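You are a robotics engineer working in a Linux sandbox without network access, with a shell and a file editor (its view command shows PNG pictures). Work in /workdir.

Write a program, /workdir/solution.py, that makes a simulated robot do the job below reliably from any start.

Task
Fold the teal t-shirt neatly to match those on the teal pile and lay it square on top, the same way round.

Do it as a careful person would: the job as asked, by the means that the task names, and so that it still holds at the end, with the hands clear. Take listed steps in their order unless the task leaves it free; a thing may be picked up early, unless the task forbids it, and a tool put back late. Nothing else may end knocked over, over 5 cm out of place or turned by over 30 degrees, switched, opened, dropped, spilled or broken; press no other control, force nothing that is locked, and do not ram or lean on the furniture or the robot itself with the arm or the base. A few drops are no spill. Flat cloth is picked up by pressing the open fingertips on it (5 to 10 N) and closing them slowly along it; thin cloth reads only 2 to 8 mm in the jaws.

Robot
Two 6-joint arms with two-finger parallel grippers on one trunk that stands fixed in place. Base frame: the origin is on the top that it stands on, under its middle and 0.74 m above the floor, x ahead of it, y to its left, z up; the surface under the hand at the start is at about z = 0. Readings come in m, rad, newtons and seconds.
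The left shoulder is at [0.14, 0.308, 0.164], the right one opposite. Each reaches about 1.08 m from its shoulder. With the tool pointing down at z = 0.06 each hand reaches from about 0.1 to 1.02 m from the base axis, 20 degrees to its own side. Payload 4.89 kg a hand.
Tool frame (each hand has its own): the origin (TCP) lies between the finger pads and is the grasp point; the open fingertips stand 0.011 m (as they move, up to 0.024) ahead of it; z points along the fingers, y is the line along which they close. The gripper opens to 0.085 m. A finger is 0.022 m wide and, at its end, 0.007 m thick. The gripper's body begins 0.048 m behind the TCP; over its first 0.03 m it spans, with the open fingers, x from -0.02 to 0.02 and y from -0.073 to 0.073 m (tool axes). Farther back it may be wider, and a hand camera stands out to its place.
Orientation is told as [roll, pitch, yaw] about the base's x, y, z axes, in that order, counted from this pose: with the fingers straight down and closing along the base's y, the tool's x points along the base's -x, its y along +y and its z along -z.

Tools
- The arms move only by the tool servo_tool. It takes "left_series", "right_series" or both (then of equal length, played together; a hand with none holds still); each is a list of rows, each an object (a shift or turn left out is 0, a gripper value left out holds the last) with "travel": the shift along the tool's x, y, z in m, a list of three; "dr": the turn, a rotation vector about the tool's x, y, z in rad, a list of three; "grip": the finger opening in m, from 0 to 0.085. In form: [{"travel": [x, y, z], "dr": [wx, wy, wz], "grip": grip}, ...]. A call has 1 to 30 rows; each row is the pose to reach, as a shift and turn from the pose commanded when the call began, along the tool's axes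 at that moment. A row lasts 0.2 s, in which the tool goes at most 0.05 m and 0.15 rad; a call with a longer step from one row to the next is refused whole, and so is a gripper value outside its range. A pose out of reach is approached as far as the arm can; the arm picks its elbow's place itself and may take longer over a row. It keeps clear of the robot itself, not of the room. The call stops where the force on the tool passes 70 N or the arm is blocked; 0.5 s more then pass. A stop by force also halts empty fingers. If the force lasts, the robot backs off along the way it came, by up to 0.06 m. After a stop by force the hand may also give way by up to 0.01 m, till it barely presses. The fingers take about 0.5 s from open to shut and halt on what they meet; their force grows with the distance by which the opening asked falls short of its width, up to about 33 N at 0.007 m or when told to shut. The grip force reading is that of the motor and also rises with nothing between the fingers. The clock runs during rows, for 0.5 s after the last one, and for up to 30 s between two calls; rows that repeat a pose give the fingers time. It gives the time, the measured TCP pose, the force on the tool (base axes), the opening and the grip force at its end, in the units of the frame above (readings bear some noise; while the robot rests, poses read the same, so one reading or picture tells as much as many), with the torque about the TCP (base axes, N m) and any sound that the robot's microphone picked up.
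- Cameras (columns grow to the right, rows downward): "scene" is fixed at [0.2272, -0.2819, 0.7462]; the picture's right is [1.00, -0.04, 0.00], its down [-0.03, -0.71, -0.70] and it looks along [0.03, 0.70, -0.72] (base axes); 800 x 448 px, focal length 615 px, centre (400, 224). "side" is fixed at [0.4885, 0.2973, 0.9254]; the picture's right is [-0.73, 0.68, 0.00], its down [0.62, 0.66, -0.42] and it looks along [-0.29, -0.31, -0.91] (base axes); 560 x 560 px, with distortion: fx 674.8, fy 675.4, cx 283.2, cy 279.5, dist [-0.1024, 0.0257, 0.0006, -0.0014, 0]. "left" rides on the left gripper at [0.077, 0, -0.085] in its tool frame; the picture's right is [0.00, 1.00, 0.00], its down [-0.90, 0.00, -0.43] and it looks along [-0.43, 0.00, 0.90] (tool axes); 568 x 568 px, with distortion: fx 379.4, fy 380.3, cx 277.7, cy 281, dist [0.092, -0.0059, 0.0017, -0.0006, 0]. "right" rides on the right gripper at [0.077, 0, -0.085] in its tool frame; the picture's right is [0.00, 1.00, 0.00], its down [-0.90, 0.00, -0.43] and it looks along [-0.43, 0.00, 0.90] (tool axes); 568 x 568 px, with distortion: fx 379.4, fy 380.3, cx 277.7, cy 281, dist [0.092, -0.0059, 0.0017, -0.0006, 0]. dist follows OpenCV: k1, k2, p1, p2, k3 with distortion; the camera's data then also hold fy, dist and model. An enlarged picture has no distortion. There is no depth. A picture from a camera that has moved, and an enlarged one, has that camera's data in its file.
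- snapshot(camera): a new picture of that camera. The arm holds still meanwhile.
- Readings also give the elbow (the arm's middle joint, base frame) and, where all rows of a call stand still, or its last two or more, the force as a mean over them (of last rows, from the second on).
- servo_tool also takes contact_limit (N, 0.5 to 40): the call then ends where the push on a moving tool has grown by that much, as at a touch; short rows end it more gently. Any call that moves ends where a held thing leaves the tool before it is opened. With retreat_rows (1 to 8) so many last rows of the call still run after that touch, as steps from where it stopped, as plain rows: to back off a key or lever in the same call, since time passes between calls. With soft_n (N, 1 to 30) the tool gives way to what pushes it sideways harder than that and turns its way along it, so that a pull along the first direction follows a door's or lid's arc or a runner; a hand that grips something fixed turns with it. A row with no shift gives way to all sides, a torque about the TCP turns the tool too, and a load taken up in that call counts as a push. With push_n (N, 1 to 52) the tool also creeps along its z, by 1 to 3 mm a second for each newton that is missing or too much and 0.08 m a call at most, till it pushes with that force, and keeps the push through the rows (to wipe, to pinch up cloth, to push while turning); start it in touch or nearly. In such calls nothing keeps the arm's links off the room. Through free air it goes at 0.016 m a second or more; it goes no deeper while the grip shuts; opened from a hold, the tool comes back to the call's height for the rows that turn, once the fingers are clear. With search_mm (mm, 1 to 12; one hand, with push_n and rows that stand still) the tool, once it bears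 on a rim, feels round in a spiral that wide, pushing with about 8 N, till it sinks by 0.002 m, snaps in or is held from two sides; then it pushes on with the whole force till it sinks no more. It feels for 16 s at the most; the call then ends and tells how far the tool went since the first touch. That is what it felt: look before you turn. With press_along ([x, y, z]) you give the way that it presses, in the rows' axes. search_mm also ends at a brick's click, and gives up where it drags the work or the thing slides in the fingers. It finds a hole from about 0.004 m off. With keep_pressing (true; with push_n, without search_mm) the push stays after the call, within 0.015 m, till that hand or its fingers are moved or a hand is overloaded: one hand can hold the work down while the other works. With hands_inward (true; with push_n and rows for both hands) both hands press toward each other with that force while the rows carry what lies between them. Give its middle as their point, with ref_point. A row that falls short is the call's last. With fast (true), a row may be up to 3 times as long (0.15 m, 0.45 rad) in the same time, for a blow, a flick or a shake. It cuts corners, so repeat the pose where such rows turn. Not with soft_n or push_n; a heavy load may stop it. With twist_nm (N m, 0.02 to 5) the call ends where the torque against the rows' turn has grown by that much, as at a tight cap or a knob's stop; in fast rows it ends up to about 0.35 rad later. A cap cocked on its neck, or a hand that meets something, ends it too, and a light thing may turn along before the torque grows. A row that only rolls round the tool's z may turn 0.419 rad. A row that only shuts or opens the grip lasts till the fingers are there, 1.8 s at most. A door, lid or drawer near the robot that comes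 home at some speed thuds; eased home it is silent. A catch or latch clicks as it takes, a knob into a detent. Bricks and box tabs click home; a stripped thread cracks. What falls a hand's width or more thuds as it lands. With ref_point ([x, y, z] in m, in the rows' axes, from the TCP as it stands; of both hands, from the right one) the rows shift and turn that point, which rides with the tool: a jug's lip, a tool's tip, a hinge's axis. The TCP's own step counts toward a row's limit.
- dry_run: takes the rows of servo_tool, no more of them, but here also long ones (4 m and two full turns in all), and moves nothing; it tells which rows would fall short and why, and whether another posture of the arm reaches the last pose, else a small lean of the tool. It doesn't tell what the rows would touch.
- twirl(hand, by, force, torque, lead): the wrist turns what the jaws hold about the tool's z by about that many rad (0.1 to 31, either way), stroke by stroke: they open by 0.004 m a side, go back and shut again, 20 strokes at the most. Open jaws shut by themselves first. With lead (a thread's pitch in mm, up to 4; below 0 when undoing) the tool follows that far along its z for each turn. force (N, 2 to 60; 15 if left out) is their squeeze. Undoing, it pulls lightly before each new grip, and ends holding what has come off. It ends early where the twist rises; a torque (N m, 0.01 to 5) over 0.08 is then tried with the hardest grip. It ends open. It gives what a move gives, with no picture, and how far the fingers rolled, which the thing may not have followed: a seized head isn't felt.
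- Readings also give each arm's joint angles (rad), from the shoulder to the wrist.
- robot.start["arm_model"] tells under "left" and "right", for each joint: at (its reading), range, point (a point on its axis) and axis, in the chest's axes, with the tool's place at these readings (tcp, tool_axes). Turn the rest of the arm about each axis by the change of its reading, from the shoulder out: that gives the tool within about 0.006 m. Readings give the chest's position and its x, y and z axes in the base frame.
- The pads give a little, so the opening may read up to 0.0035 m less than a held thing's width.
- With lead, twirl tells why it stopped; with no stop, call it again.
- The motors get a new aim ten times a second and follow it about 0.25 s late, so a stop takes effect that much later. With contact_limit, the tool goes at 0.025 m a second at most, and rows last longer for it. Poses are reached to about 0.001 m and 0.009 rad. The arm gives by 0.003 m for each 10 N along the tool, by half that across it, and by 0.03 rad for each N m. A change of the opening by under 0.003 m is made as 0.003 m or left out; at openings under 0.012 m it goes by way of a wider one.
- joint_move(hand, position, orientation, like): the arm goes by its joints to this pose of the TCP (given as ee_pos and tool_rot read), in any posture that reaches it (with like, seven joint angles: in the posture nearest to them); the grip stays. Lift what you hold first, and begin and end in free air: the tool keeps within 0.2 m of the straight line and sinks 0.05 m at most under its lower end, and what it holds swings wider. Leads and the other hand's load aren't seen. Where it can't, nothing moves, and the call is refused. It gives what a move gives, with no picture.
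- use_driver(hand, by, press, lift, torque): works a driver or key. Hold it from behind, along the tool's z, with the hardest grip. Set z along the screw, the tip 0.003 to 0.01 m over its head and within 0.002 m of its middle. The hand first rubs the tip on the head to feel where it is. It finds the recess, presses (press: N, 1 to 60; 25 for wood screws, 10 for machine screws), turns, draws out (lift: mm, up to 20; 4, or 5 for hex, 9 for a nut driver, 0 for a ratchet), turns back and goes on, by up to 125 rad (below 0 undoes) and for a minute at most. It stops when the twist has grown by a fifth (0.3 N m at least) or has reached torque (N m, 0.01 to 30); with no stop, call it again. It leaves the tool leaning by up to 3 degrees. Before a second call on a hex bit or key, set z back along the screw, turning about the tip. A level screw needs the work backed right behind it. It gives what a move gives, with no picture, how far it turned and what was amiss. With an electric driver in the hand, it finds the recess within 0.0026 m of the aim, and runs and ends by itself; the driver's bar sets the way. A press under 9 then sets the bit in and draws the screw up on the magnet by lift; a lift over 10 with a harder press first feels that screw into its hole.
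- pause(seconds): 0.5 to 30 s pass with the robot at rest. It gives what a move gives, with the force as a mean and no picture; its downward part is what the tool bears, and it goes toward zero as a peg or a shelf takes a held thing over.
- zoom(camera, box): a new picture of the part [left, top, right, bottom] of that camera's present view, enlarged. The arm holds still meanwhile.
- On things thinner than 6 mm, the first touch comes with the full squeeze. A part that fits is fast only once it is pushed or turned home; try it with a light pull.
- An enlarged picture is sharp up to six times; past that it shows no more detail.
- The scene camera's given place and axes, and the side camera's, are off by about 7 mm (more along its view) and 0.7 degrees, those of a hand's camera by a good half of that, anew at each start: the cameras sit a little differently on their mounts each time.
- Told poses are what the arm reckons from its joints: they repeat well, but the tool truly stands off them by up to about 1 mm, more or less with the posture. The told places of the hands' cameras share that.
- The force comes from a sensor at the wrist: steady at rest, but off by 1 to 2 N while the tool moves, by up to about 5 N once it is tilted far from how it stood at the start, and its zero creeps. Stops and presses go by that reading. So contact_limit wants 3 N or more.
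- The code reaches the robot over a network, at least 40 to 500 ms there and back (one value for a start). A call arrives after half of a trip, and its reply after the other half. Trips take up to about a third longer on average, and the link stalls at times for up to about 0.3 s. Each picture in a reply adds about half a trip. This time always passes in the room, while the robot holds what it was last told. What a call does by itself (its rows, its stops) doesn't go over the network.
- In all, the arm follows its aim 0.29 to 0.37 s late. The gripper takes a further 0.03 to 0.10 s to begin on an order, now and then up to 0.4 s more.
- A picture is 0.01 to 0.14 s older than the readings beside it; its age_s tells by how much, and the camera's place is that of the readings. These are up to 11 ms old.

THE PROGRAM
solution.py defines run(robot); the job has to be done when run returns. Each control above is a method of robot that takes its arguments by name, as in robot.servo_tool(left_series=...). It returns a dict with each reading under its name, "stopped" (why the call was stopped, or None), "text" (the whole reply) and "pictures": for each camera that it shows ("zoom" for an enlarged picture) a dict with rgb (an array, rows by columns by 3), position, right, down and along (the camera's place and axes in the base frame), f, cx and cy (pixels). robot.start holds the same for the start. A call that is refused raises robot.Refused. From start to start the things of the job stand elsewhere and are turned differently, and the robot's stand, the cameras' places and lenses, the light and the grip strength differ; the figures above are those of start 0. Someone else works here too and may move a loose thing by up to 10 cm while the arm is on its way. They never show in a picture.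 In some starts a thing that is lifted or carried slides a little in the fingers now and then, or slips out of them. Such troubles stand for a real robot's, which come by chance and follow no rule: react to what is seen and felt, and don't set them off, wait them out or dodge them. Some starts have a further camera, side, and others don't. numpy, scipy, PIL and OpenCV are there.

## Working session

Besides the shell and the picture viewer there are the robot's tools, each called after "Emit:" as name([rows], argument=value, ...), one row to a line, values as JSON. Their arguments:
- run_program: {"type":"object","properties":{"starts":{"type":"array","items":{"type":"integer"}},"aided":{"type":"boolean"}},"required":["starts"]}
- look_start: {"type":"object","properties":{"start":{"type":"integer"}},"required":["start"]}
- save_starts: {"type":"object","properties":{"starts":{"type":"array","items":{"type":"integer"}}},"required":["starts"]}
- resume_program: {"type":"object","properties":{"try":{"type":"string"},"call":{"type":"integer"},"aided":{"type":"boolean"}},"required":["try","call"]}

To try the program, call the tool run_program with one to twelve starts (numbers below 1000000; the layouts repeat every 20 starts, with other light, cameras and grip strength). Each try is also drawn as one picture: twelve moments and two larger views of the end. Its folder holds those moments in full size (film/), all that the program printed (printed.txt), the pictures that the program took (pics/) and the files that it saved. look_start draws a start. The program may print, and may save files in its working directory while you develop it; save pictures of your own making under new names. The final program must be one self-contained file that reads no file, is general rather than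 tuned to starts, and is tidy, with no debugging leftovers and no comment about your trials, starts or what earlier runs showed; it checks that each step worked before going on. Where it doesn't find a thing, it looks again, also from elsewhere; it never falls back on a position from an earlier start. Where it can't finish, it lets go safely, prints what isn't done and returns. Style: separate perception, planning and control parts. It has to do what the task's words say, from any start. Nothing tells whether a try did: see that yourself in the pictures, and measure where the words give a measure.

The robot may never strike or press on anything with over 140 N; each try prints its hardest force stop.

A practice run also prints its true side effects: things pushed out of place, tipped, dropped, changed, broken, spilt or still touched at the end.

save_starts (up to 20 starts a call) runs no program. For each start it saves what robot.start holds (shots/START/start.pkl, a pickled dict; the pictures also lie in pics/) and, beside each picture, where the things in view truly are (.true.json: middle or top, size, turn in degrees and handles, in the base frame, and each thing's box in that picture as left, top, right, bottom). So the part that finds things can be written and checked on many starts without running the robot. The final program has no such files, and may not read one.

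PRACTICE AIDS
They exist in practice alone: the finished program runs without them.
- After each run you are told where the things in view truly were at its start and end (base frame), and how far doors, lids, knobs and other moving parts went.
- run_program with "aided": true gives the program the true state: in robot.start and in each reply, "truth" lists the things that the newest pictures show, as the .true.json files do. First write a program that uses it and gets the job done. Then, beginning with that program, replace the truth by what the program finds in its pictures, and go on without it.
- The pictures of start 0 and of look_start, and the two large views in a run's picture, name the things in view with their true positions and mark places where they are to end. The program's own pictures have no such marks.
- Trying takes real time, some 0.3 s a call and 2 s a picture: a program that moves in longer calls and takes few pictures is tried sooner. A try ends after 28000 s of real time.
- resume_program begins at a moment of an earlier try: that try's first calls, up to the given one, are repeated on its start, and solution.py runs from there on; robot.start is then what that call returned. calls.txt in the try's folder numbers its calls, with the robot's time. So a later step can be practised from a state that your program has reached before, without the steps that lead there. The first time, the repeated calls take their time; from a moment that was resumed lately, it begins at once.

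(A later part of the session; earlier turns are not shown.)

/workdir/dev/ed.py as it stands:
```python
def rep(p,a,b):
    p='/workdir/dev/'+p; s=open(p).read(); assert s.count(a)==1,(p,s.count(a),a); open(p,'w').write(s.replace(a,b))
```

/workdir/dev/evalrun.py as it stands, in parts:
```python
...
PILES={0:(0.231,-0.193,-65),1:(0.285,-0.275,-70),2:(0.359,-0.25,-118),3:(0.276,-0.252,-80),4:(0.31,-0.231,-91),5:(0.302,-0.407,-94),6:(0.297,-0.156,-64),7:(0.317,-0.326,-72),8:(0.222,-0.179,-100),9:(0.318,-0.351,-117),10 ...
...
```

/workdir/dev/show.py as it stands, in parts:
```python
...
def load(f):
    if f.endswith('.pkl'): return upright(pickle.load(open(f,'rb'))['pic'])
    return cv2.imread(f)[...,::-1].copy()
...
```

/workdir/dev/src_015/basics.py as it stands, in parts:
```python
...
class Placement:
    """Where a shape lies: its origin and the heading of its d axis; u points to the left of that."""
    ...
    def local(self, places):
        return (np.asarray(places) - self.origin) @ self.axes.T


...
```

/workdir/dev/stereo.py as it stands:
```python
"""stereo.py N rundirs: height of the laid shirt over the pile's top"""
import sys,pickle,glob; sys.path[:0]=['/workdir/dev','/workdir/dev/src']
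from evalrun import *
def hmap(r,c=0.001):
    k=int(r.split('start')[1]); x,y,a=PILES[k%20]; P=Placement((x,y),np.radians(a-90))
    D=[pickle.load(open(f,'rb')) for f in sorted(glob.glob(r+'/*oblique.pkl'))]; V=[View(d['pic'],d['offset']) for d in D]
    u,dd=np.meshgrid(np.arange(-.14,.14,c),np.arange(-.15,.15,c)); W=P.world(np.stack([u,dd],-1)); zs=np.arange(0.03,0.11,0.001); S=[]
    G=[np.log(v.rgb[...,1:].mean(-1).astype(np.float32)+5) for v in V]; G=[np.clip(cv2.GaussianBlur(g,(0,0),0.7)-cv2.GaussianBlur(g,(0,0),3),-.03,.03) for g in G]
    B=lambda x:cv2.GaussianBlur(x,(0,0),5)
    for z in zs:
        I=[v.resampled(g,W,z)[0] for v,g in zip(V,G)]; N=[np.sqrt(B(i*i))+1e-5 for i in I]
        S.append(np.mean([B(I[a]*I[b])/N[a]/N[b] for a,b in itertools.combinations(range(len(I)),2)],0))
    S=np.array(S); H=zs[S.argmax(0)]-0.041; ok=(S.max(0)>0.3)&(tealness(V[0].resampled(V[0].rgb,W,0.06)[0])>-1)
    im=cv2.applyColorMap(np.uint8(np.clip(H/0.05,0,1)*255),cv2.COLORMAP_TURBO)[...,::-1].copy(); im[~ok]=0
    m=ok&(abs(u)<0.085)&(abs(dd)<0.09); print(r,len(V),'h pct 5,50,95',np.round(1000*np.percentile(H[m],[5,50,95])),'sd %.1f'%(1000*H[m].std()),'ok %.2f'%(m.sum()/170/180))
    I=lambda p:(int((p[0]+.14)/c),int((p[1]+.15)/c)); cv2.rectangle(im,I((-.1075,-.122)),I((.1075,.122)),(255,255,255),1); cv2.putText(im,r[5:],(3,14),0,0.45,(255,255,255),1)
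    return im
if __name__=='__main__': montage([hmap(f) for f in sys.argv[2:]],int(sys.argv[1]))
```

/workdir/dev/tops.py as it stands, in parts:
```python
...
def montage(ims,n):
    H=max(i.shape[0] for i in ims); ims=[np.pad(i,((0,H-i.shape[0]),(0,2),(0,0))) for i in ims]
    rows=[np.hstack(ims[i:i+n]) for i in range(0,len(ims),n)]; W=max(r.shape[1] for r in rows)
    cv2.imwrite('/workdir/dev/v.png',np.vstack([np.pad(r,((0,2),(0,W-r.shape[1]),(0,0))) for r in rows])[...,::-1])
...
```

```bash
cd /workdir; cat dev/src/basics.py dev/src/moves.py dev/src/driver.py dev/evalrun.py dev/common.py
```

```text
"""Folds a crumpled teal t-shirt and lays it on the pile of folded ones.

The shirt is hung by a sleeve, stretched to the opposite hem corner and laid out doubled. It is then hung
by one side and laid face down with that side folded; the other side and the hem are folded over, and the
packet is turned face up onto the pile. Before each step the hand cameras tell what the shirt needs next.
Lengths are in m and angles in rad, in the base frame.
"""
import itertools
import re
from collections import namedtuple

import cv2
import numpy as np
from scipy import ndimage, optimize
from scipy.spatial.transform import Rotation

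HANDS = LEFT, RIGHT = "left", "right"
X, Y, Z, ROLL, PITCH, YAW, GRIP = range(7)
OPEN = 0.085

# One half of the flat shirt: (u, d) is how far a point lies to the side of and below the collar.
HALF_WIDTH, LENGTH = 0.177, 0.47
TIP, HEM = (0.273, 0.112), (0.173, LENGTH)
NECKLINE = [(0.0, 0.01), (0.035, 0.007), (0.055, 0.0), (0.077, 0.017)]
COLLAR = [(-u, d) for u, d in NECKLINE[:0:-1]] + NECKLINE
SLEEVE = [(0.163, 0.045), TIP, (0.22, 0.205), (0.181, 0.198)]
FLANK = [(0.179, 0.36), HEM, (0.0, LENGTH)]
FOLDED = np.array([0.208, 0.238])
PILE_HEIGHT = 0.04


class Setback(Exception):
    """A step cannot be done, or did not go as planned."""


class Placement:
    """Where a shape lies: its origin and the heading of its d axis; u points to the left of that."""

    def __init__(self, origin, angle, score=1.0):
        self.origin, self.angle, self.score = np.array(origin, float), float(wrap(angle)), score
        self.axes = np.array([direction(angle + np.pi / 2), direction(angle)])

    def world(self, points):
        return self.origin + np.asarray(points, float) @ self.axes

    def local(self, places):
        return (np.asarray(places) - self.origin) @ self.axes.T


def unit(v):
    v = np.asarray(v, float)
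    return v / np.maximum(np.linalg.norm(v, axis=-1, keepdims=True), 1e-12)


def wrap(angle):
    return (angle + np.pi) % (2 * np.pi) - np.pi


def heading(v):
    return float(np.arctan2(v[1], v[0]))


def direction(angle):
    return np.array([np.cos(angle), np.sin(angle)])


def rectangle(size, margin=0.0):
    return np.array([[-1, -1], [1, -1], [1, 1], [-1, 1]]) * (np.array(size) / 2 + margin)


def sided(points, side):
    """A part of the shirt's outline on its side 1, or mirrored to its side -1."""
    return np.array(points)[::side] * (side, 1)


def traced(corners, spacing=0.008):
    """Evenly spaced points along a line through corners."""
    corners = np.array(corners, float)
    run = np.r_[0, np.cumsum(np.linalg.norm(np.diff(corners, axis=0), axis=1))]
    at = np.arange(spacing / 2, run[-1], spacing)
    return np.c_[np.interp(at, run, corners[:, 0]), np.interp(at, run, corners[:, 1])]


def covers(pile, places, margin):
    """Which places lie within a margin of a pile."""
    return (np.abs(pile.local(places)) < FOLDED / 2 + margin).all(-1)
from arms import *
# ======================================================================================================
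# Planning: handling cloth
# ======================================================================================================

# anchor: where the inner finger holds the cloth still; angle: heading from there to the outer finger;
# thick: how high the cloth lies under the inner finger; press: force, or 0 for a light touch;
# surface: height of what the cloth lies on; bite: the least thickness that a good pinch has
Grasp = namedtuple("Grasp", "anchor angle opening thick press surface bite", defaults=(0.004, 0, 0.0, 0.0008))


def sag(height, length, friction=0.6):
    """By how much cloth that is dragged from a height falls short of its flat length."""
    if height >= length:
        return length
    lifted = np.sqrt((1 + friction ** 2) * height ** 2 + 2 * friction * height * length) - friction * height
    scale = friction * (length - lifted)
    return lifted - scale * np.arcsinh(lifted / scale)


class Moves(Route):
    """The things that the hands do with cloth, as legs of a route."""

    HOVER = 0.11

    def __init__(self, cell, poses, first=None):
        """first names a hand that goes ahead of the other on ways through free air."""
        super().__init__(cell, poses)
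        self.first = first

    def lean(self, hand, toward, amount, yaw=None):
        """Roll that points the fingers toward a heading."""
        return amount * np.sin(toward - (self.at(hand)[YAW] if yaw is None else yaw))

    def travel(self, goals):
        """Through free air."""
        low = [h for h in goals if self.at(h)[Z] < self.HOVER - 0.01 and "at" in goals[h]]
        if low:
            self.to({h: dict(z=self.HOVER, firm=1) for h in low}, step=0.06)
        for part in ([self.first], HANDS) if self.first in goals and len(goals) > 1 else (HANDS,):
            self.to({h: goals[h] for h in part if h in goals}, step=0.11, turn=0.36, curved=True)
        return self

    def pinch(self, grasps, yaws, idle=None, pitches=None, firm=2):
        """Sets the fingertips on the cloth; the outer finger sweeps along it to the inner one.
        idle is the goal of a hand that does not pinch."""
        press, bite = max((grasp.press, grasp.bite) for grasp in grasps.values())
        skim = 0.0 if press else 0.0015

        def poses(shut, lift):
            goals = {}
            for hand, grasp in grasps.items():
                width = grasp.opening * (1 - shut)
                place = grasp.anchor + width / 2 * direction(grasp.angle)
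                roll = self.lean(hand, grasp.angle, (skim - grasp.thick) / max(width, 0.025), yaws[hand])
                goals[hand] = dict(at=(*place, grasp.surface + (grasp.thick + skim) / 2 + lift), roll=roll,
                                   pitch=pitches[hand] if pitches else 0, yaw=yaws[hand], firm=firm,
                                   grip=width if width > 0.012 else 0)
            return goals

        above = poses(0, self.HOVER)
        if len(grasps) == 2 and np.linalg.norm(grasps[LEFT].anchor - grasps[RIGHT].anchor) < 0.2:
            self.travel({h: {**above[h], "at": np.add(above[h]["at"], (0, side * 0.06, 0.04))}
                         for h, side in zip(HANDS, (1, -1))})
        self.travel({**(idle or {}), **above}).wait().cut(watch=tuple(grasps))
        self.to(poses(0, 0.025), rows=2).to(poses(0, 0.02)).to(poses(0, 0.004)).cut()
        self.to(poses(0, 0), rows=4 if press else 2)
        for shut in np.linspace(0, 1, 7)[1:]:
            self.to(poses(shut, 0))
        self.to(poses(1, 0.0002))
        if press:
            self.cut(options={"push_n": press}, thickness=bite)
        return self.to(poses(1, 0.002)).to(poses(1, 0.012))

    def release(self, headings, stroke=0.03, pleat=None, dip=-0.004):
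        """Opens so that each hand's held edge falls toward its heading, and strokes it down.
        pleat names a hand that holds a pleat instead: it keeps its lean and does not stroke."""
        ways = {h: np.r_[direction(away), 0] for h, away in headings.items()}
        rolls = {h: self.at(h)[ROLL] * (np.ones(2) if h == pleat else np.array([0.3, 0])) for h in ways}
        strokes = {h: 0.005 * way if h == pleat else stroke * way - (0, 0, dip) for h, way in ways.items()}
        self.to({h: dict(at=self.at(h)[:3] + 0.02 * way + (0, 0, 0.003), grip=0.04, load=0, roll=rolls[h][0])
                 for h, way in ways.items()}, rows=2)
        self.to({h: dict(at=self.at(h)[:3] + 0.003 * way) for h, way in ways.items()})
        self.to({h: dict(at=self.at(h)[:3] + strokes[h], roll=rolls[h][1]) for h in ways}, rows=2)
        return self.to({h: dict(z=self.at(h)[Z] + 0.05) for h in ways}, rows=2)

    def drag(self, ends, lengths, way, heights, lag, leans, rows, surface=0.0):
        """Lowers hanging cloth along a heading. Laid flat, it would have the hands at ends; it touches
        down lag short of that. heights gives each hand's first and last height, leans the first and last lean."""
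        for share in np.linspace(0, 1, rows + 1)[1:]:
            goals = {}
            for hand, (top, bottom) in heights.items():
                z = bottom + (top - bottom) * (1 - share) ** 1.3
                short = sag(z, lengths[hand]) + lag * (1 - share)
                goals[hand] = dict(at=(*(ends[hand] - short * direction(way)), surface + z), load=z * (share < 0.5),
                                   roll=self.lean(hand, way, np.interp(share, (0, 1), leans)))
            self.to(goals, step=0.07)
        return self

    def fold(self, ends, toward, rows, lean):
        """Swings held edges over to their ends and lets go; toward is the heading from there to the crease."""
        starts = {h: self.at(h)[:3].copy() for h in ends}
        for angle in np.linspace(0, np.pi, rows + 1)[1:]:
            share, goals = (1 - np.cos(angle)) / 2, {}
            for hand, end in ends.items():
                span = end - starts[hand]
                arch = 0.85 * max(np.linalg.norm(span[:2]) / 2 - 0.01, 0) * np.sin(angle)
                goals[hand] = dict(at=starts[hand] + share * span + (0, 0, arch),
                                   roll=self.lean(hand, toward, lean * angle / np.pi))
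            self.to(goals, step=0.07)
        return self.wait().cut().release(dict.fromkeys(ends, toward + np.pi))
from planner import *
# ======================================================================================================
# Control: the arms
# ======================================================================================================


class Driver:
    """Plays rows of TCP poses and keeps track of what was commanded."""

    def __init__(self, robot):
        self.robot, self.reading = robot, robot.start
        self.poses = {h: self._measured(h) for h in HANDS}

    def holds(self, hand, thickness=0.0008):
        return self.poses[hand][GRIP] == 0 and self.reading[hand + "_opening"] > thickness

    def play(self, poses, **options):
        """Returns why the move ended early, or None. A few rows on the way may fall short."""
        goals, shortfalls = np.stack([poses[h] for h in HANDS], 1), 0
        while len(goals):
            rows, owners = self._steps(goals, 1.0 if options else 3.0)
            count = int(np.ceil(len(rows) / np.ceil(len(rows) / 30)))
            short = self._call(dict(zip(HANDS, rows[:count].swapaxes(0, 1))), options)
            if self.reading["stopped"]:
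                return self.reading["stopped"]
            goals = goals[owners[short - 1] + 1:] if short else goals[owners[count]:] if count < len(rows) else ()
            shortfalls += bool(short)
            if short and (shortfalls > 3 or not len(goals)) and self._miss(rows[short - 1]) > 0.015:
                return "a hand fell short"
        return None

    def pull_taut(self):
        """Moves the left hand away from the right one till the cloth pulls; returns their distance."""
        poses = {h: np.repeat(self.poses[h][None], 24, 0) for h in HANDS}
        poses[LEFT][:, Y] += np.linspace(0.005, 0.12, 24)
        self.play(poses, contact_limit=3.0)
        return np.linalg.norm(np.subtract(*(tcp_to_tips(self.poses[h])[:3] for h in HANDS)))

    def open_in_place(self):
        self.play({h: np.tile(np.r_[self.poses[h][:GRIP], 0.05], (3, 1)) for h in HANDS})

    def can_follow(self, plan):
        """Asks the robot whether a plan is within its reach."""
        stride = int(np.ceil((len(plan.poses[LEFT]) - 1) / 30))
        for first in range(1, stride + 1):
            try:
                series = {h + "_series": self._series(h, plan.poses[h][first::stride]) for h in HANDS}
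                if "fall short" in self.robot.dry_run(**series)["text"]:
                    return False
            except self.robot.Refused:
                continue
        return True

    def _measured(self, hand, yaw_near=0.0):
        roll, pitch, yaw = self.reading[hand + "_tool_rot"]
        return np.r_[self.reading[hand + "_ee_pos"], roll, pitch, yaw_near + wrap(yaw - yaw_near),
                     min(self.reading[hand + "_opening"], OPEN)]

    def _miss(self, goals):
        misses = np.array([self._measured(h, goal[YAW]) - goal for h, goal in zip(HANDS, goals)])
        return max(np.linalg.norm(misses[:, :3], axis=1).max(), np.abs(misses[:, ROLL:GRIP]).max() / 7)

    @staticmethod
    def _length(steps):
        """The longest of some steps, in plain rows of servo_tool."""
        return max(np.linalg.norm(steps[:, :3], axis=1).max() / 0.049, np.abs(steps[:, ROLL:GRIP]).sum(1).max() / 0.148)

    def _steps(self, goals, stretch):
        """Rows that are short enough for servo_tool, and the goal that each leads to."""
        rows, owners = [np.array([self.poses[h] for h in HANDS])], []
        for index, goal in enumerate(goals):
            count = int(self._length(goal - rows[-1]) / stretch) + 1
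            rows += list(np.linspace(rows[-1], goal, count + 1)[1:])
            owners += [index] * count
        return np.array(rows[1:]), owners

    def _series(self, hand, poses):
        """Rows of servo_tool for TCP poses."""
        path = np.vstack([self.poses[hand], poses])
        axes = tool_axes(path[:, ROLL:GRIP])
        travel = (path[1:, :3] - path[0, :3]) @ axes[0]
        turns = Rotation.from_matrix(axes[0].T @ axes[1:]).as_rotvec()
        series = [{"travel": t.tolist(), "dr": r.tolist()} for t, r in zip(travel, turns)]
        for row, before, grip in zip(series, path[:, GRIP], poses[:, GRIP]):
            if abs(grip - before) > 1e-6:
                row["grip"] = float(np.clip(grip, 0, OPEN))
        return series

    def _call(self, poses, options):
        """One call of servo_tool; returns the number of the row that fell short, or 0."""
        arguments = dict(options)
        steps = {h: np.diff(np.vstack([self.poses[h], poses[h]]), axis=0) for h in HANDS}
        for hand in [h for h in HANDS if np.abs(steps[h]).max() > 1e-7] or [RIGHT]:
            arguments[hand + "_series"] = self._series(hand, poses[hand])
            if self._length(steps[hand]) > 1.007:
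                arguments["fast"] = True
        self.reading = self.robot.servo_tool(**arguments)
        stopped, short = self.reading["stopped"], re.search(r"hand out of reach.*?rows? (\d+)", self.reading["text"])
        short = int(short[1]) if short and self._miss([poses[h][-1] for h in HANDS]) > 0.005 else 0
        for hand in HANDS:
            goal = poses[hand][short - 1].copy()
            now = self._measured(hand, goal[YAW])
            if stopped or short or "push_n" in options:
                goal[:GRIP] = now[:GRIP]
            if stopped:
                goal[GRIP] = now[GRIP] * (now[GRIP] > 0.025)
            self.poses[hand] = goal
        return short
"""evalrun.py N rundirs: end state in the true pile's frame; works from the saved pictures alone"""
import sys,pickle,cv2,numpy as np,re,os,glob,json
sys.path[:0]=['/workdir/dev','/workdir/dev/src']
from shapes import *
from tops import montage
PILES={0:(0.231,-0.193,-65),1:(0.285,-0.275,-70),2:(0.359,-0.25,-118),3:(0.276,-0.252,-80),4:(0.31,-0.231,-91),5:(0.302,-0.407,-94),6:(0.297,-0.156,-64),7:(0.317,-0.326,-72),8:(0.222,-0.179,-100),9:(0.318,-0.351,-117),10:(0.216,-0.146,-84),11:(0.292,-0.238,-99),12:(0.341,-0.41,-104),13:(0.281,-0.236,-66),14:(0.304,-0.284,-109),15:(0.185,-0.202,-68),16:(0.285,-0.274,-64),17:(0.22,-0.141,-107),18:(0.422,-0.403,-62),19:(0.267,-0.168,-83)}
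WALL=lambda k:0.634 if k%20 in(3,5,10,12,16) else 0.684 if k%20 in(0,1,8,11,13) else 0.734
def pic(f): return {**json.load(open(f[:-3]+'json')),'rgb':cv2.imread(f)[...,::-1].copy()}
def offsets(r):
    c=r+'/offsets.pk'
    if not os.path.exists(c):
        fs=[f for f in sorted(glob.glob(r+'/pics/*.png')) if re.search('left|right',f)][:8]
        pickle.dump(camera_offsets([(re.search('left|right',f)[0],pic(f)) for f in fs],WALL(int(r.split('start')[1]))),open(c,'wb'))
    return pickle.load(open(c,'rb'))
def img(r,z=0.058,c=0.0009):
    k=int(r.split('start')[1]); x,y,a=PILES[k%20]; P=Placement((x,y),np.radians(a-90)); pk=sorted(glob.glob(r+'/*piled.pkl')); T=None
    if pk:
        d=pickle.load(open(pk[-1],'rb')); v=View(d['pic'],d['offset']); T=[s for s in d['truth'] or [] if s['name']=='teal t-shirt']
    else: v=View(pic(sorted(glob.glob(r+'/pics/*right.png'))[-1]),offsets(r)[RIGHT])
    u,dd=np.meshgrid(np.arange(-.15,.15,c),np.arange(-.165,.165,c))
    px=v.project(np.dstack([P.world(np.stack([u,dd],-1)),np.full_like(u,z)])).astype(np.float32)
    im=cv2.remap(v.rgb,px[...,0],px[...,1],cv2.INTER_CUBIC); I=lambda p:(int((p[0]+.15)/c),int((p[1]+.165)/c))
    cv2.rectangle(im,I((-.1075,-.122)),I((.1075,.122)),(255,255,0),1)
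    cv2.putText(im,r.split('/')[-1].replace('start','s'),(3,14),0,0.45,(255,0,0),1)
    B=[b for b in teal_blobs(v,z) if b.inside([P.origin])>0]
    if B:
        q=P.local(B[0].contour); box,size=B[0].hull().box(P.angle)
        out=np.round(1000*(np.r_[-q.min(0),q.max(0)]-[.1075,.122]*2)).astype(int)
        print(r[5:],'size',np.round(1000*np.ptp(q,axis=0)).astype(int),'out L,collar,R,fold',out,'turn %.0f'%np.degrees(wrap(box.angle-P.angle)),'fill %.2f'%B[0].box(P.angle)[0].score,end=' ')
        if T:
            s=T[0]; q=P.local(np.array(s['corners'])[:,:2]); own=P.local(np.array(s['own_corners'][:2]+[s['neck']])[:,:2])
            print('| true',np.round(1000*(np.r_[-q.min(0),q.max(0)]-[.1075,.122]*2)).astype(int),'neck',np.round(1000*own[2]).astype(int),'hem',np.round(1000*(own[:2,1]-own[2,1])).astype(int),'z',s['top_z'],end='')
            for p in q: cv2.circle(im,I(p),3,(255,0,0),1)
        print()
    return im
if __name__=='__main__': montage([img(f) for f in sys.argv[2:]],int(sys.argv[1]))
"""dev scaffolding: logs what the job sees and plans"""
import sys,time,traceback,pickle,os,inspect
sys.path[:0]=['/workdir/dev','/workdir/dev/src']
import job,moves,planner,shapes,arms,numpy as np
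from job import *
from spy import Spy,log
from dbg import explain
OPT={}; J=[None]; SET=[0]
class Abort(Exception): pass
def after(cls,name,f):
    orig=getattr(cls,name)
    def g(self,*a,**k):
        r=orig(self,*a,**k); f(self,r,*a); return r
    setattr(cls,name,g)
P=lambda p:np.r_[p.origin,p.angle,p.score]
after(Corner,'__init__',lambda s,r,b,t:log('  # tail',t.place,t.angle,np.array([s.square,*s.seams,s.creases]),s.open))
after(OpenSleeve,'__init__',lambda s,r,b:log('  # sleeve',P(s.shirt),s.side))
after(OpenSide,'__init__',lambda s,r,*a:log('  # side',s.side,s.found,np.array([s.shirt.score,s.collar.score,s.sleeve.score,s.hem.score])))
after(FarCrease,'__init__',lambda s,r,*a:log('  # crease',s.errors,s.neat,P(s.line)))
after(Bundle,'__init__',lambda s,r,b:log('  # bundle stage',J[0].stage,P(s.box),s.size,s.is_strip,s.is_packet,'ink',b.ink() is not None))
after(Piled,'__init__',lambda s,r,*a:log('  # piled',s.neat,s.overhang,s.likeness))
after(Blob,'mismatch',lambda s,r,*a:r>0.15 and log('  # mismatch',r))
after(Driver,'pull_taut',lambda s,r:log('  # taut',r))
after(Job,'survey',lambda s,r:log('  # pile',P(s.cell.pile)))
def calibrated(s,r): s.robot.offsets=s.offsets; log('  # offsets',s.offsets[LEFT]*1000,s.offsets[RIGHT]*1000,'wall',s.cell.wall)
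after(Job,'calibrate',calibrated)
after(Cell,'plan',lambda s,r,route:setattr(r,'choice',route.choice))
_choose=Planner.choose
def choose(self,build,*choices,**k):
    name=inspect.stack(0)[1].function
    if J[0].robot.t>OPT.get('tmax',300): raise Abort('out of time')
    def b(m,*c): m.choice=c; build(m,*c)
    if name in os.environ.get('B','').split(','):
        R=[]
        for c in itertools.product(*choices):
            m=Moves(self.cell,self.poses,k.get('first')); b(m,*c); R.append(self.cell.plan(m))
        for p in sorted(R,key=lambda p:p.cost)[:int(os.environ.get('N',4))]:
            print('cand',p.choice,'cost %.0f margin %.3f'%(p.cost,p.margin)); explain(self.cell,p,float(os.environ.get('LIM',0.012)))
    plan=_choose(self,b,*choices,**k)
    if name!='look' or plan.margin<0.015:
        low=lambda h:plan.poses[h][(plan.poses[h][:,GRIP]==0)|(plan.poses[h][:,Z]<0.04)][:,PITCH]
        log('  plan',name,'cost %.0f margin %.3f'%(plan.cost,plan.margin),str(plan.choice).replace(' ',''),*[h[0]+'%.1f..%.1f'%(low(h)[0],low(h)[-1]) for h in HANDS if len(low(h))],'cpu %.1f'%time.process_time())
    if plan.margin<OPT.get('why',0.003): explain(self.cell,plan,OPT.get('why',0.003),log)
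    return plan
Planner.choose=choose
_picture=Job.picture
def picture(self,hand):
    for f in inspect.stack(0)[1:6]:
        t={'calibrate':'cal','perform':'near','survey':'pile' if hand==RIGHT else f'shirt{self.stage}','hang':'aside','find_tail':'tail','unfold':'diag','inspect':'piled','guarded':'fail','peek':'oblique'}.get(f.function)
        if t: self.robot.tag=t; break
    return _picture(self,hand)
Job.picture=picture
_let_go=Job.let_go
def let_go(self):
    log('  # SETBACK',sys.exc_info()[1]); SET[0]+=1
    if SET[0]>OPT.get('setbacks',2): raise Abort('too many setbacks')
    _let_go(self)
Job.let_go=let_go
def peek(j):
    pile=j.cell.pile; left=np.r_[Planner.PARKS[LEFT][1],OPEN]
    for shift in ((0,0.05),(0,-0.05),(0.07,0)):
        v=j.planner.viewpoint(RIGHT,pile.world(rectangle(FOLDED,0.02)),left,shift=shift,lowest=0.4)
        try: j.perform(j.planner.choose(lambda m:m.travel({RIGHT:v,LEFT:dict(at=left,firm=1)}).wait())); j.picture(RIGHT)
        except Setback as e: log('peek',e)
def begin(robot,var,resumed=False):
    s=Spy(robot); v=var(s.k) if callable(var) else var.get(s.k,{}); OPT.clear(); OPT.update(v); SET[0]=0; log('start',s.k,v,time.strftime('%H:%M:%S'))
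    for k,x in v.items():
        for c in (Planner,Job):
            if k.isupper() and hasattr(c,k): setattr(c,k,x)
    if resumed:
        st=pickle.load(open(f'/workdir/shots/{s.k%20}/start.pkl','rb')); s.start={**st,**{a:b for a,b in robot.start.items() if a!='pictures'}}
    j=J[0]=job.Job(s)
    if getattr(robot,'fake',None) is True: robot.job=j; OPT.update(setbacks=0,peek=False); Blob.mismatch=lambda *a:0
    log('wall',j.cell.wall); return j,s
def guarded(j,f):
    try:
        f(); log('END stage',j.stage,'t',j.robot.t,'setbacks',SET[0])
        if OPT.get('peek') and j.stage==PILED: OPT['tmax']=9999; peek(j)
    except (job.Setback,Abort) as e:
        log('ABORT',e); print('abort',e)
        for h in job.HANDS: j.picture(h)
    except Exception: log(traceback.format_exc()); print('crash')
```

```bash
cd /workdir; python dev/evalrun.py 6 runs/018_start9* runs/018_start10* runs/018_start8*; ls runs/018_start904
```

```text
018_start904 size [213 227] out L,collar,R,fold [ -7  -7   5 -10] turn 3 fill 0.90 | true [  0   0   5 -15] neck [ -4 -98] hem [  3 -15] z 0.088
018_start907 size [211 232] out L,collar,R,fold [ -7  -2   3 -10] turn 0 fill 0.91 | true [ -7 -13  -4  -7] neck [  -1 -103] hem [ 8 -2] z 0.081
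018_start912 size [214 234] out L,collar,R,fold [ -2   3   0 -12] turn -0 fill 0.88 | true [ -3   5 -12 -19] neck [  -2 -102] hem [-21  -6] z 0.082
018_start915 size [211 239] out L,collar,R,fold [ -4   8  -1 -13] turn 1 fill 0.91 | true [ -4 -10  -2 -17] neck [ -15 -117] hem [12 19] z 0.084
018_start1005 size [213 226] out L,collar,R,fold [ -3  -6   1 -12] turn -1 fill 0.90 | true [  0  -5  -5 -19] neck [ -2 -97] hem [-10  -4] z 0.084
018_start1006 size [206 231] out L,collar,R,fold [ -7   1  -2 -15] turn 2 fill 0.89 | true [ -7   4  -1 -20] neck [  -4 -103] hem [ -6 -12] z 0.083
018_start1011 size [220 236] out L,collar,R,fold [ 6 -5 -1 -3] turn -5 fill 0.88 | true [  3  -2 -16  -3] neck [  8 -98] hem [ 0 -4] z 0.083
018_start1019 size [214 238] out L,collar,R,fold [-2 -4  0 -2] turn 0 fill 0.89 | true [ 3 -1 -2 -4] neck [ -1 -94] hem [ -7 -21] z 0.079
018_start800 size [214 223] out L,collar,R,fold [ -9 -11   8 -10] turn -0 fill 0.86 | true [ -7 -16   3 -12] neck [  -4 -101] hem [ 6 19] z 0.081
018_start802 size [212 230] out L,collar,R,fold [-4 -9  1 -5] turn 0 fill 0.89 | true [-2 -7 -7 -4] neck [  3 -99] hem [-6 -8] z 0.08
018_start809 size [210 237] out L,collar,R,fold [ -2   4  -3 -11] turn -2 fill 0.90 | true [ -5  -8  -7 -18] neck [  -2 -109] hem [ 6 11] z 0.079
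018_start810 size [216 232] out L,collar,R,fold [ 4 -4 -2 -9] turn -6 fill 0.91 | true [  5  -3  -8 -13] neck [  9 -92] hem [-12 -14] z 0.085
002_cal.pkl
003_cal.pkl
005_cal.pkl
006_cal.pkl
008_cal.pkl
009_cal.pkl
011_pile.pkl
012_shirt0.pkl
014_aside.pkl
016_near.pkl
020_tail.pkl
027_diag.pkl
029_near.pkl
037_pile.pkl
038_shirt1.pkl
040_near.pkl
041_near.pkl
046_pile.pkl
047_shirt2.pkl
051_near.pkl
052_near.pkl
058_pile.pkl
059_shirt3.pkl
064_near.pkl
065_near.pkl
073_piled.pkl
075_oblique.pkl
077_oblique.pkl
079_oblique.pkl
089_oblique.pkl
091_oblique.pkl
093_oblique.pkl
103_oblique.pkl
105_oblique.pkl
107_oblique.pkl
calls.txt
film
film.png
log.txt
pics
printed.txt
solution.py
```

View /workdir/dev/v.png

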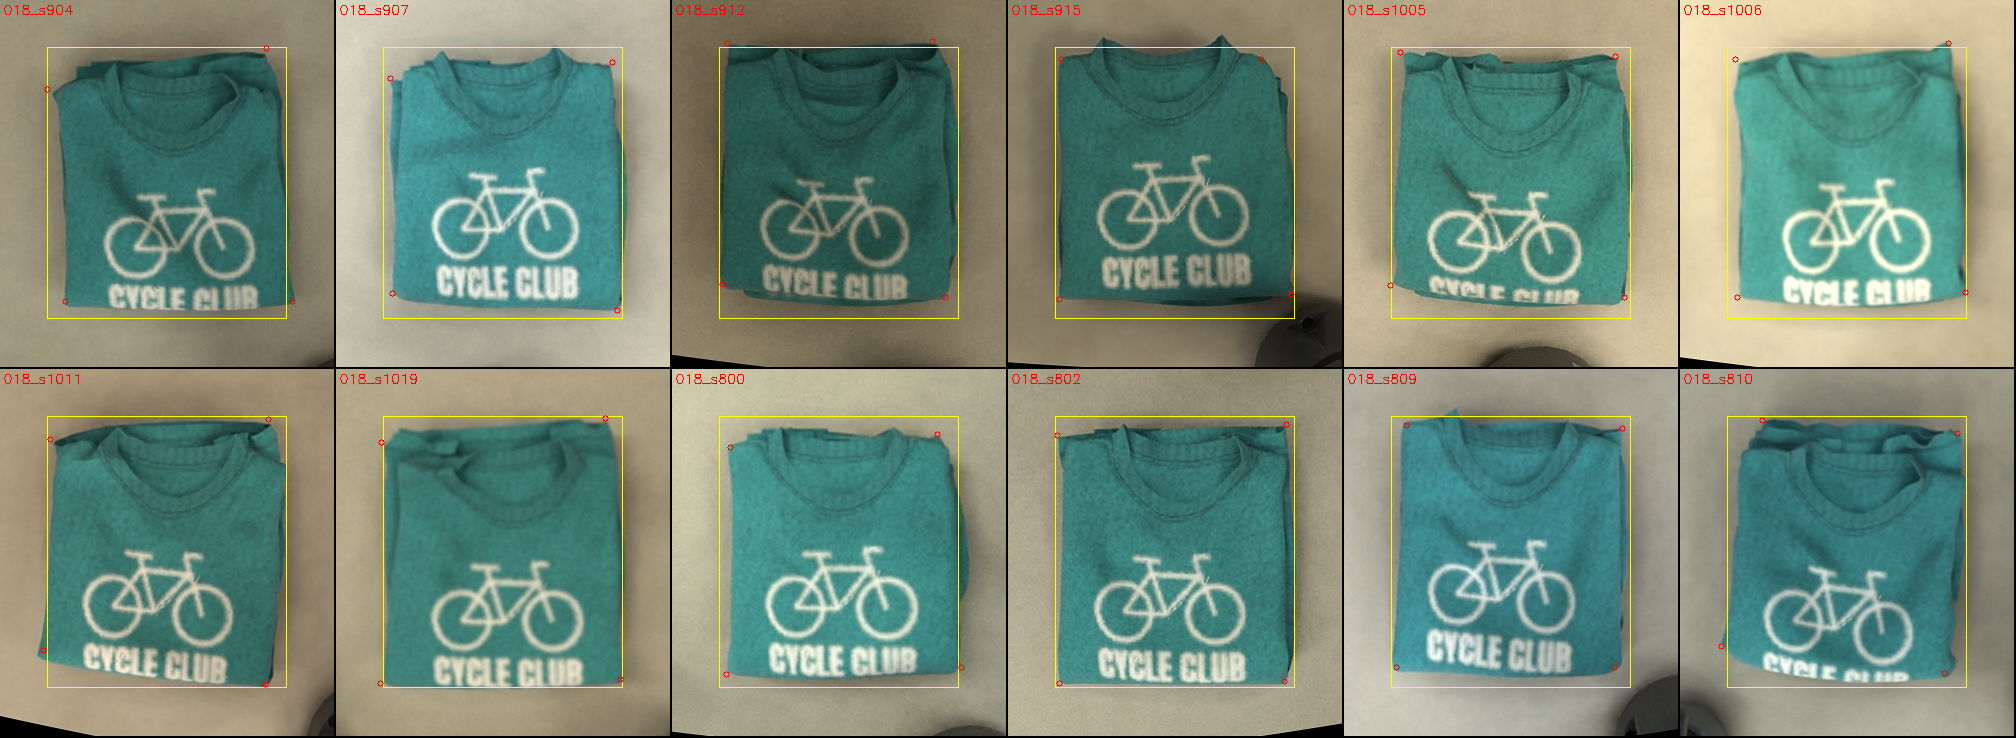

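```bash
cd /workdir; python - <<'E'
import sys; sys.path.insert(0,'dev')
from ed import rep
rep('stereo.py',"def hmap(r,c=0.001):","def hmap(r,g=0,c=0.001):")
rep('stereo.py',"sorted(glob.glob(r+'/*oblique.pkl'))]","sorted(glob.glob(r+'/*oblique.pkl'))[3*g:3*g+3]]")
rep('stereo.py',"montage([hmap(f) for f in sys.argv[2:]],int(sys.argv[1]))","montage([hmap(f,int(g)) for g in os.environ.get('G','0') for f in sys.argv[2:]],int(sys.argv[1]))")
E
G=012 python dev/stereo.py 6 runs/018_start904 runs/018_start907 runs/018_start912 runs/018_start1005 runs/018_start802 runs/018_start810
```

```text
runs/018_start904 3 h pct 5,50,95 [13. 26. 44.] sd 8.9 ok 0.99
runs/018_start907 3 h pct 5,50,95 [16. 24. 38.] sd 6.5 ok 1.00
runs/018_start912 3 h pct 5,50,95 [14. 23. 37.] sd 7.7 ok 1.00
runs/018_start1005 3 h pct 5,50,95 [20. 26. 42.] sd 7.5 ok 1.00
runs/018_start802 3 h pct 5,50,95 [12. 22. 32.] sd 5.7 ok 1.00
runs/018_start810 3 h pct 5,50,95 [14. 24. 40.] sd 8.0 ok 1.00
runs/018_start904 3 h pct 5,50,95 [12. 24. 38.] sd 7.1 ok 0.99
runs/018_start907 3 h pct 5,50,95 [17. 23. 35.] sd 5.6 ok 1.00
runs/018_start912 3 h pct 5,50,95 [14. 22. 29.] sd 4.8 ok 1.00
runs/018_start1005 3 h pct 5,50,95 [20. 25. 37.] sd 4.7 ok 1.00
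runs/018_start802 3 h pct 5,50,95 [13. 21. 29.] sd 4.6 ok 1.00
runs/018_start810 3 h pct 5,50,95 [13. 22. 34.] sd 6.1 ok 1.00
runs/018_start904 3 h pct 5,50,95 [11. 24. 40.] sd 7.6 ok 0.99
runs/018_start907 3 h pct 5,50,95 [15. 22. 35.] sd 5.8 ok 1.00
runs/018_start912 3 h pct 5,50,95 [12. 21. 29.] sd 4.9 ok 1.00
runs/018_start1005 3 h pct 5,50,95 [19. 25. 37.] sd 5.2 ok 1.00
runs/018_start802 3 h pct 5,50,95 [12. 20. 27.] sd 4.4 ok 1.00
runs/018_start810 3 h pct 5,50,95 [12. 22. 33.] sd 6.4 ok 1.00
```

View /workdir/dev/v.png

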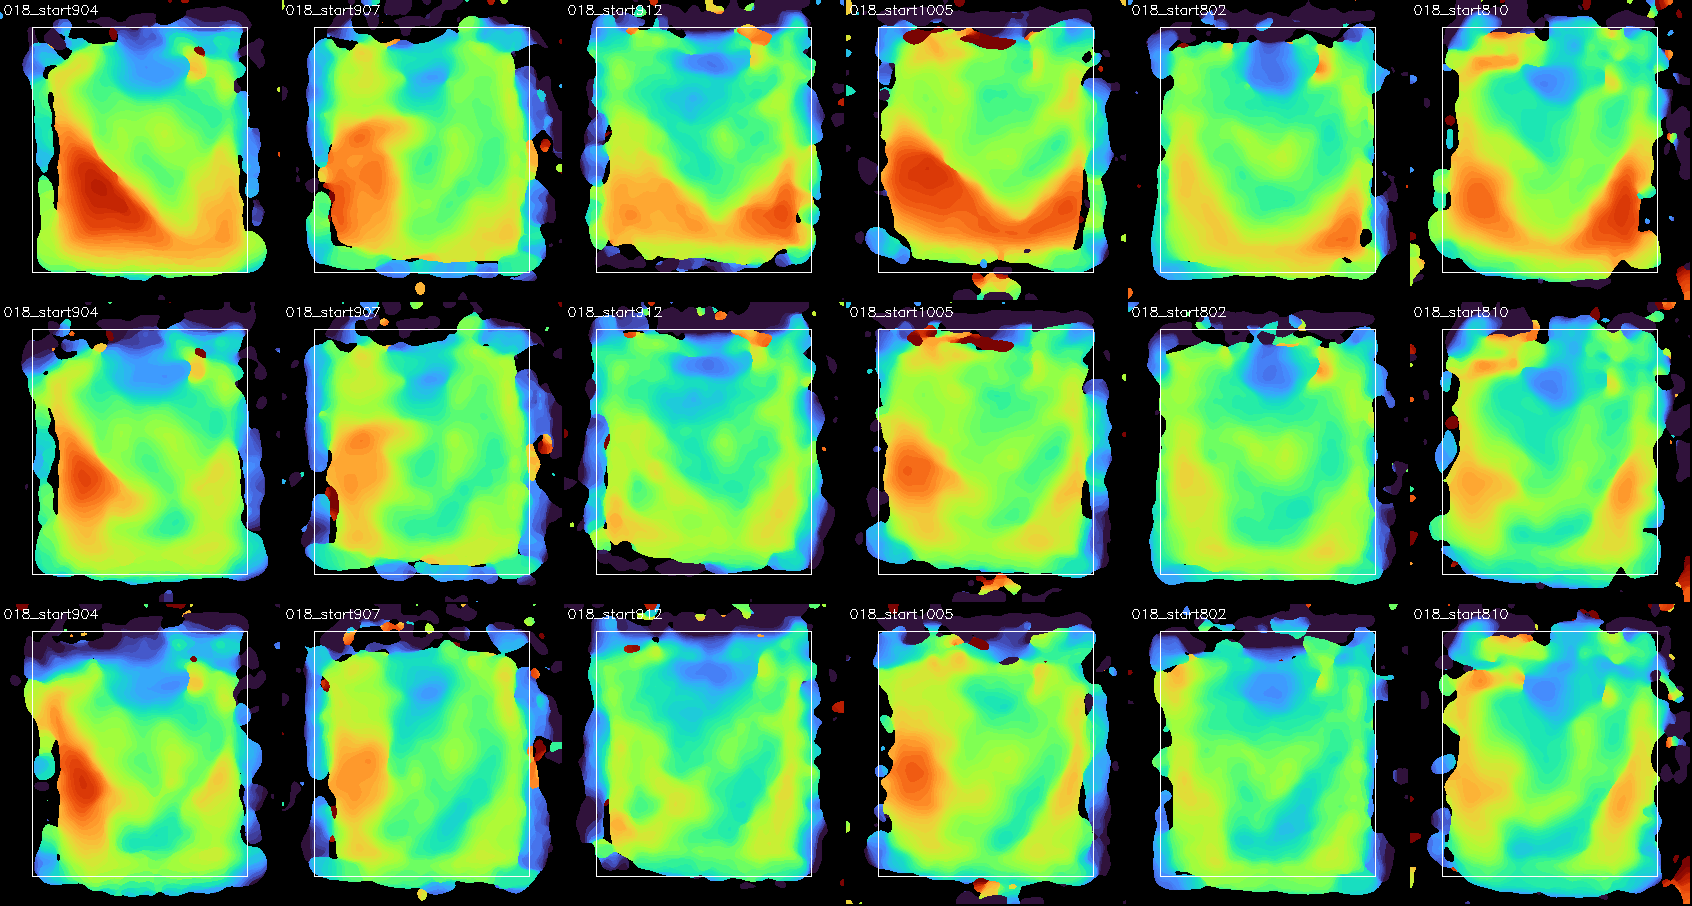

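```bash
cd /workdir; cat > dev/groups.py <<'E'
import sys; sys.path[:0]=['/workdir/dev','/workdir/dev/src']
from evalrun import *
for r in sys.argv[1:]:
    k=int(r.split('start')[1]); x,y,a=PILES[k%20]; P=Placement((x,y),np.radians(a-90))
    for f in sorted(glob.glob(r+'/*oblique.pkl'))[::3]:
        d=pickle.load(open(f,'rb')); T=[s for s in d['truth'] or [] if s['name']=='teal t-shirt']
        if not T: print(r,'none'); continue
        s=T[0]; q=P.local(np.array(s['corners'])[:,:2]); own=P.local(np.array(s['own_corners'][:2]+[s['neck']])[:,:2])
        print(r[5:],'true',np.round(1000*(np.r_[-q.min(0),q.max(0)]-[.1075,.122]*2)).astype(int),'neck',np.round(1000*own[2]).astype(int),'hem',np.round(1000*(own[:2,1]-own[2,1])).astype(int),'z',s['top_z'],'size',s.get('size'))
print(d['truth'])
E
python dev/groups.py runs/018_start9* runs/018_start10* runs/018_start8*
```

```text
018_start904 true [  0   0   5 -15] neck [ -4 -98] hem [  3 -15] z 0.088 size None
018_start904 true [  0   0   5 -12] neck [ -5 -97] hem [  1 -16] z 0.085 size None
018_start904 true [-1  0  4 -7] neck [ -6 -87] hem [ -7 -25] z 0.086 size None
018_start907 true [ -7 -13  -4  -7] neck [  -1 -103] hem [ 8 -2] z 0.081 size None
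018_start907 true [ -6 -13  -4  -7] neck [  -1 -104] hem [ 9 -1] z 0.079 size None
018_start907 true [ -6 -13  -4  -1] neck [ -3 -94] hem [ -1 -11] z 0.077 size None
018_start912 true [ -3   5 -12 -19] neck [  -2 -102] hem [-21  -6] z 0.082 size None
018_start912 true [ -4   5 -13 -16] neck [  -2 -102] hem [-21  -6] z 0.076 size None
018_start912 true [ -6   6 -13  -8] neck [  3 -98] hem [-24  -8] z 0.074 size None
018_start915 true [ -4 -10  -2 -17] neck [ -15 -117] hem [12 19] z 0.084 size None
018_start915 true [ -4 -10  -3 -17] neck [ -15 -117] hem [12 19] z 0.083 size None
018_start915 true [ -4 -17  -6 -11] neck [  -5 -113] hem [ 7 15] z 0.079 size None
018_start1005 true [  0  -5  -5 -19] neck [ -2 -97] hem [-10  -4] z 0.084 size None
018_start1005 true [  1  -5  -5 -16] neck [ -3 -96] hem [-11  -5] z 0.08 size None
018_start1005 true [  0  -7  -6 -13] neck [ -2 -86] hem [-20 -15] z 0.079 size None
018_start1006 true [ -7   4  -1 -20] neck [  -4 -103] hem [ -6 -12] z 0.083 size None
018_start1006 true [ -7   4  -4 -18] neck [  -4 -102] hem [ -8 -14] z 0.082 size None
018_start1006 true [ -7   4  -4 -13] neck [ -2 -90] hem [-18 -25] z 0.081 size None
018_start1011 true [  3  -2 -16  -3] neck [  8 -98] hem [ 0 -4] z 0.083 size None
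018_start1011 true [  4  -2 -16  -2] neck [  8 -97] hem [-1 -5] z 0.076 size None
018_start1011 true [ -3  -2 -14  -1] neck [  5 -93] hem [-5 -9] z 0.076 size None
018_start1019 true [ 3 -1 -2 -4] neck [ -1 -94] hem [ -7 -21] z 0.079 size None
018_start1019 true [ 2 -1 -2 -2] neck [ -1 -94] hem [ -7 -21] z 0.079 size None
018_start1019 true [ 2 -1 -2  3] neck [ -1 -81] hem [-19 -34] z 0.076 size None
018_start800 true [ -7 -16   3 -12] neck [  -4 -101] hem [ 6 19] z 0.081 size None
018_start800 true [ -7 -15   2 -10] neck [  -3 -100] hem [ 5 18] z 0.077 size None
018_start800 true [ -7 -16   0  -5] neck [  0 -89] hem [-5 11] z 0.076 size None
018_start802 true [-2 -7 -7 -4] neck [  3 -99] hem [-6 -8] z 0.08 size None
018_start802 true [-2 -7 -7 -3] neck [  2 -98] hem [-7 -9] z 0.077 size None
018_start802 true [-3 -7 -6  4] neck [  0 -89] hem [-16 -18] z 0.078 size None
018_start809 true [ -5  -8  -7 -18] neck [  -2 -109] hem [ 6 11] z 0.079 size None
018_start809 true [ -3 -10  -6 -17] neck [  -2 -108] hem [ 4 10] z 0.077 size None
018_start809 true [ -3 -10  -7 -10] neck [ -1 -97] hem [-8  0] z 0.076 size None
018_start810 true [  5  -3  -8 -13] neck [  9 -92] hem [-12 -14] z 0.085 size None
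018_start810 true [  4  -3  -8 -12] neck [ 10 -91] hem [-13 -15] z 0.08 size None
018_start810 true [-1 -3 -8 -3] neck [  8 -82] hem [-21 -23] z 0.079 size None
[{'name': 'teal t-shirt', 'centre': [0.2, -0.144, 0.053], 'corners': [[0.326, -0.058, 0.058], [0.106, -0.05, 0.051], [0.107, -0.247, 0.056], [0.333, -0.234, 0.052]], 'top_z': 0.079, 'own_corners': [[0.315, -0.107, 0.068], [0.324, -0.169, 0.054], [0.186, -0.098, 0.067], [0.225, -0.183, 0.048]], 'lies_open': 0.27, 'neck': [0.298, -0.145, 0.052]}, {'name': 'folded teal t-shirt', 'centre': [0.216, -0.146, 0.031], 'size': [0.215, 0.244, 0.021], 'yaw': -84.0, 'tilt': 0, 'foot_top_z': [0.021, 0.041]}, {'name': 'folded teal t-shirt', 'centre': [0.23, -0.149, 0.01], 'size': [0.215, 0.244, 0.021], 'yaw': -87.0, 'tilt': 0, 'foot_top_z': [-0.002, 0.022]}]
```

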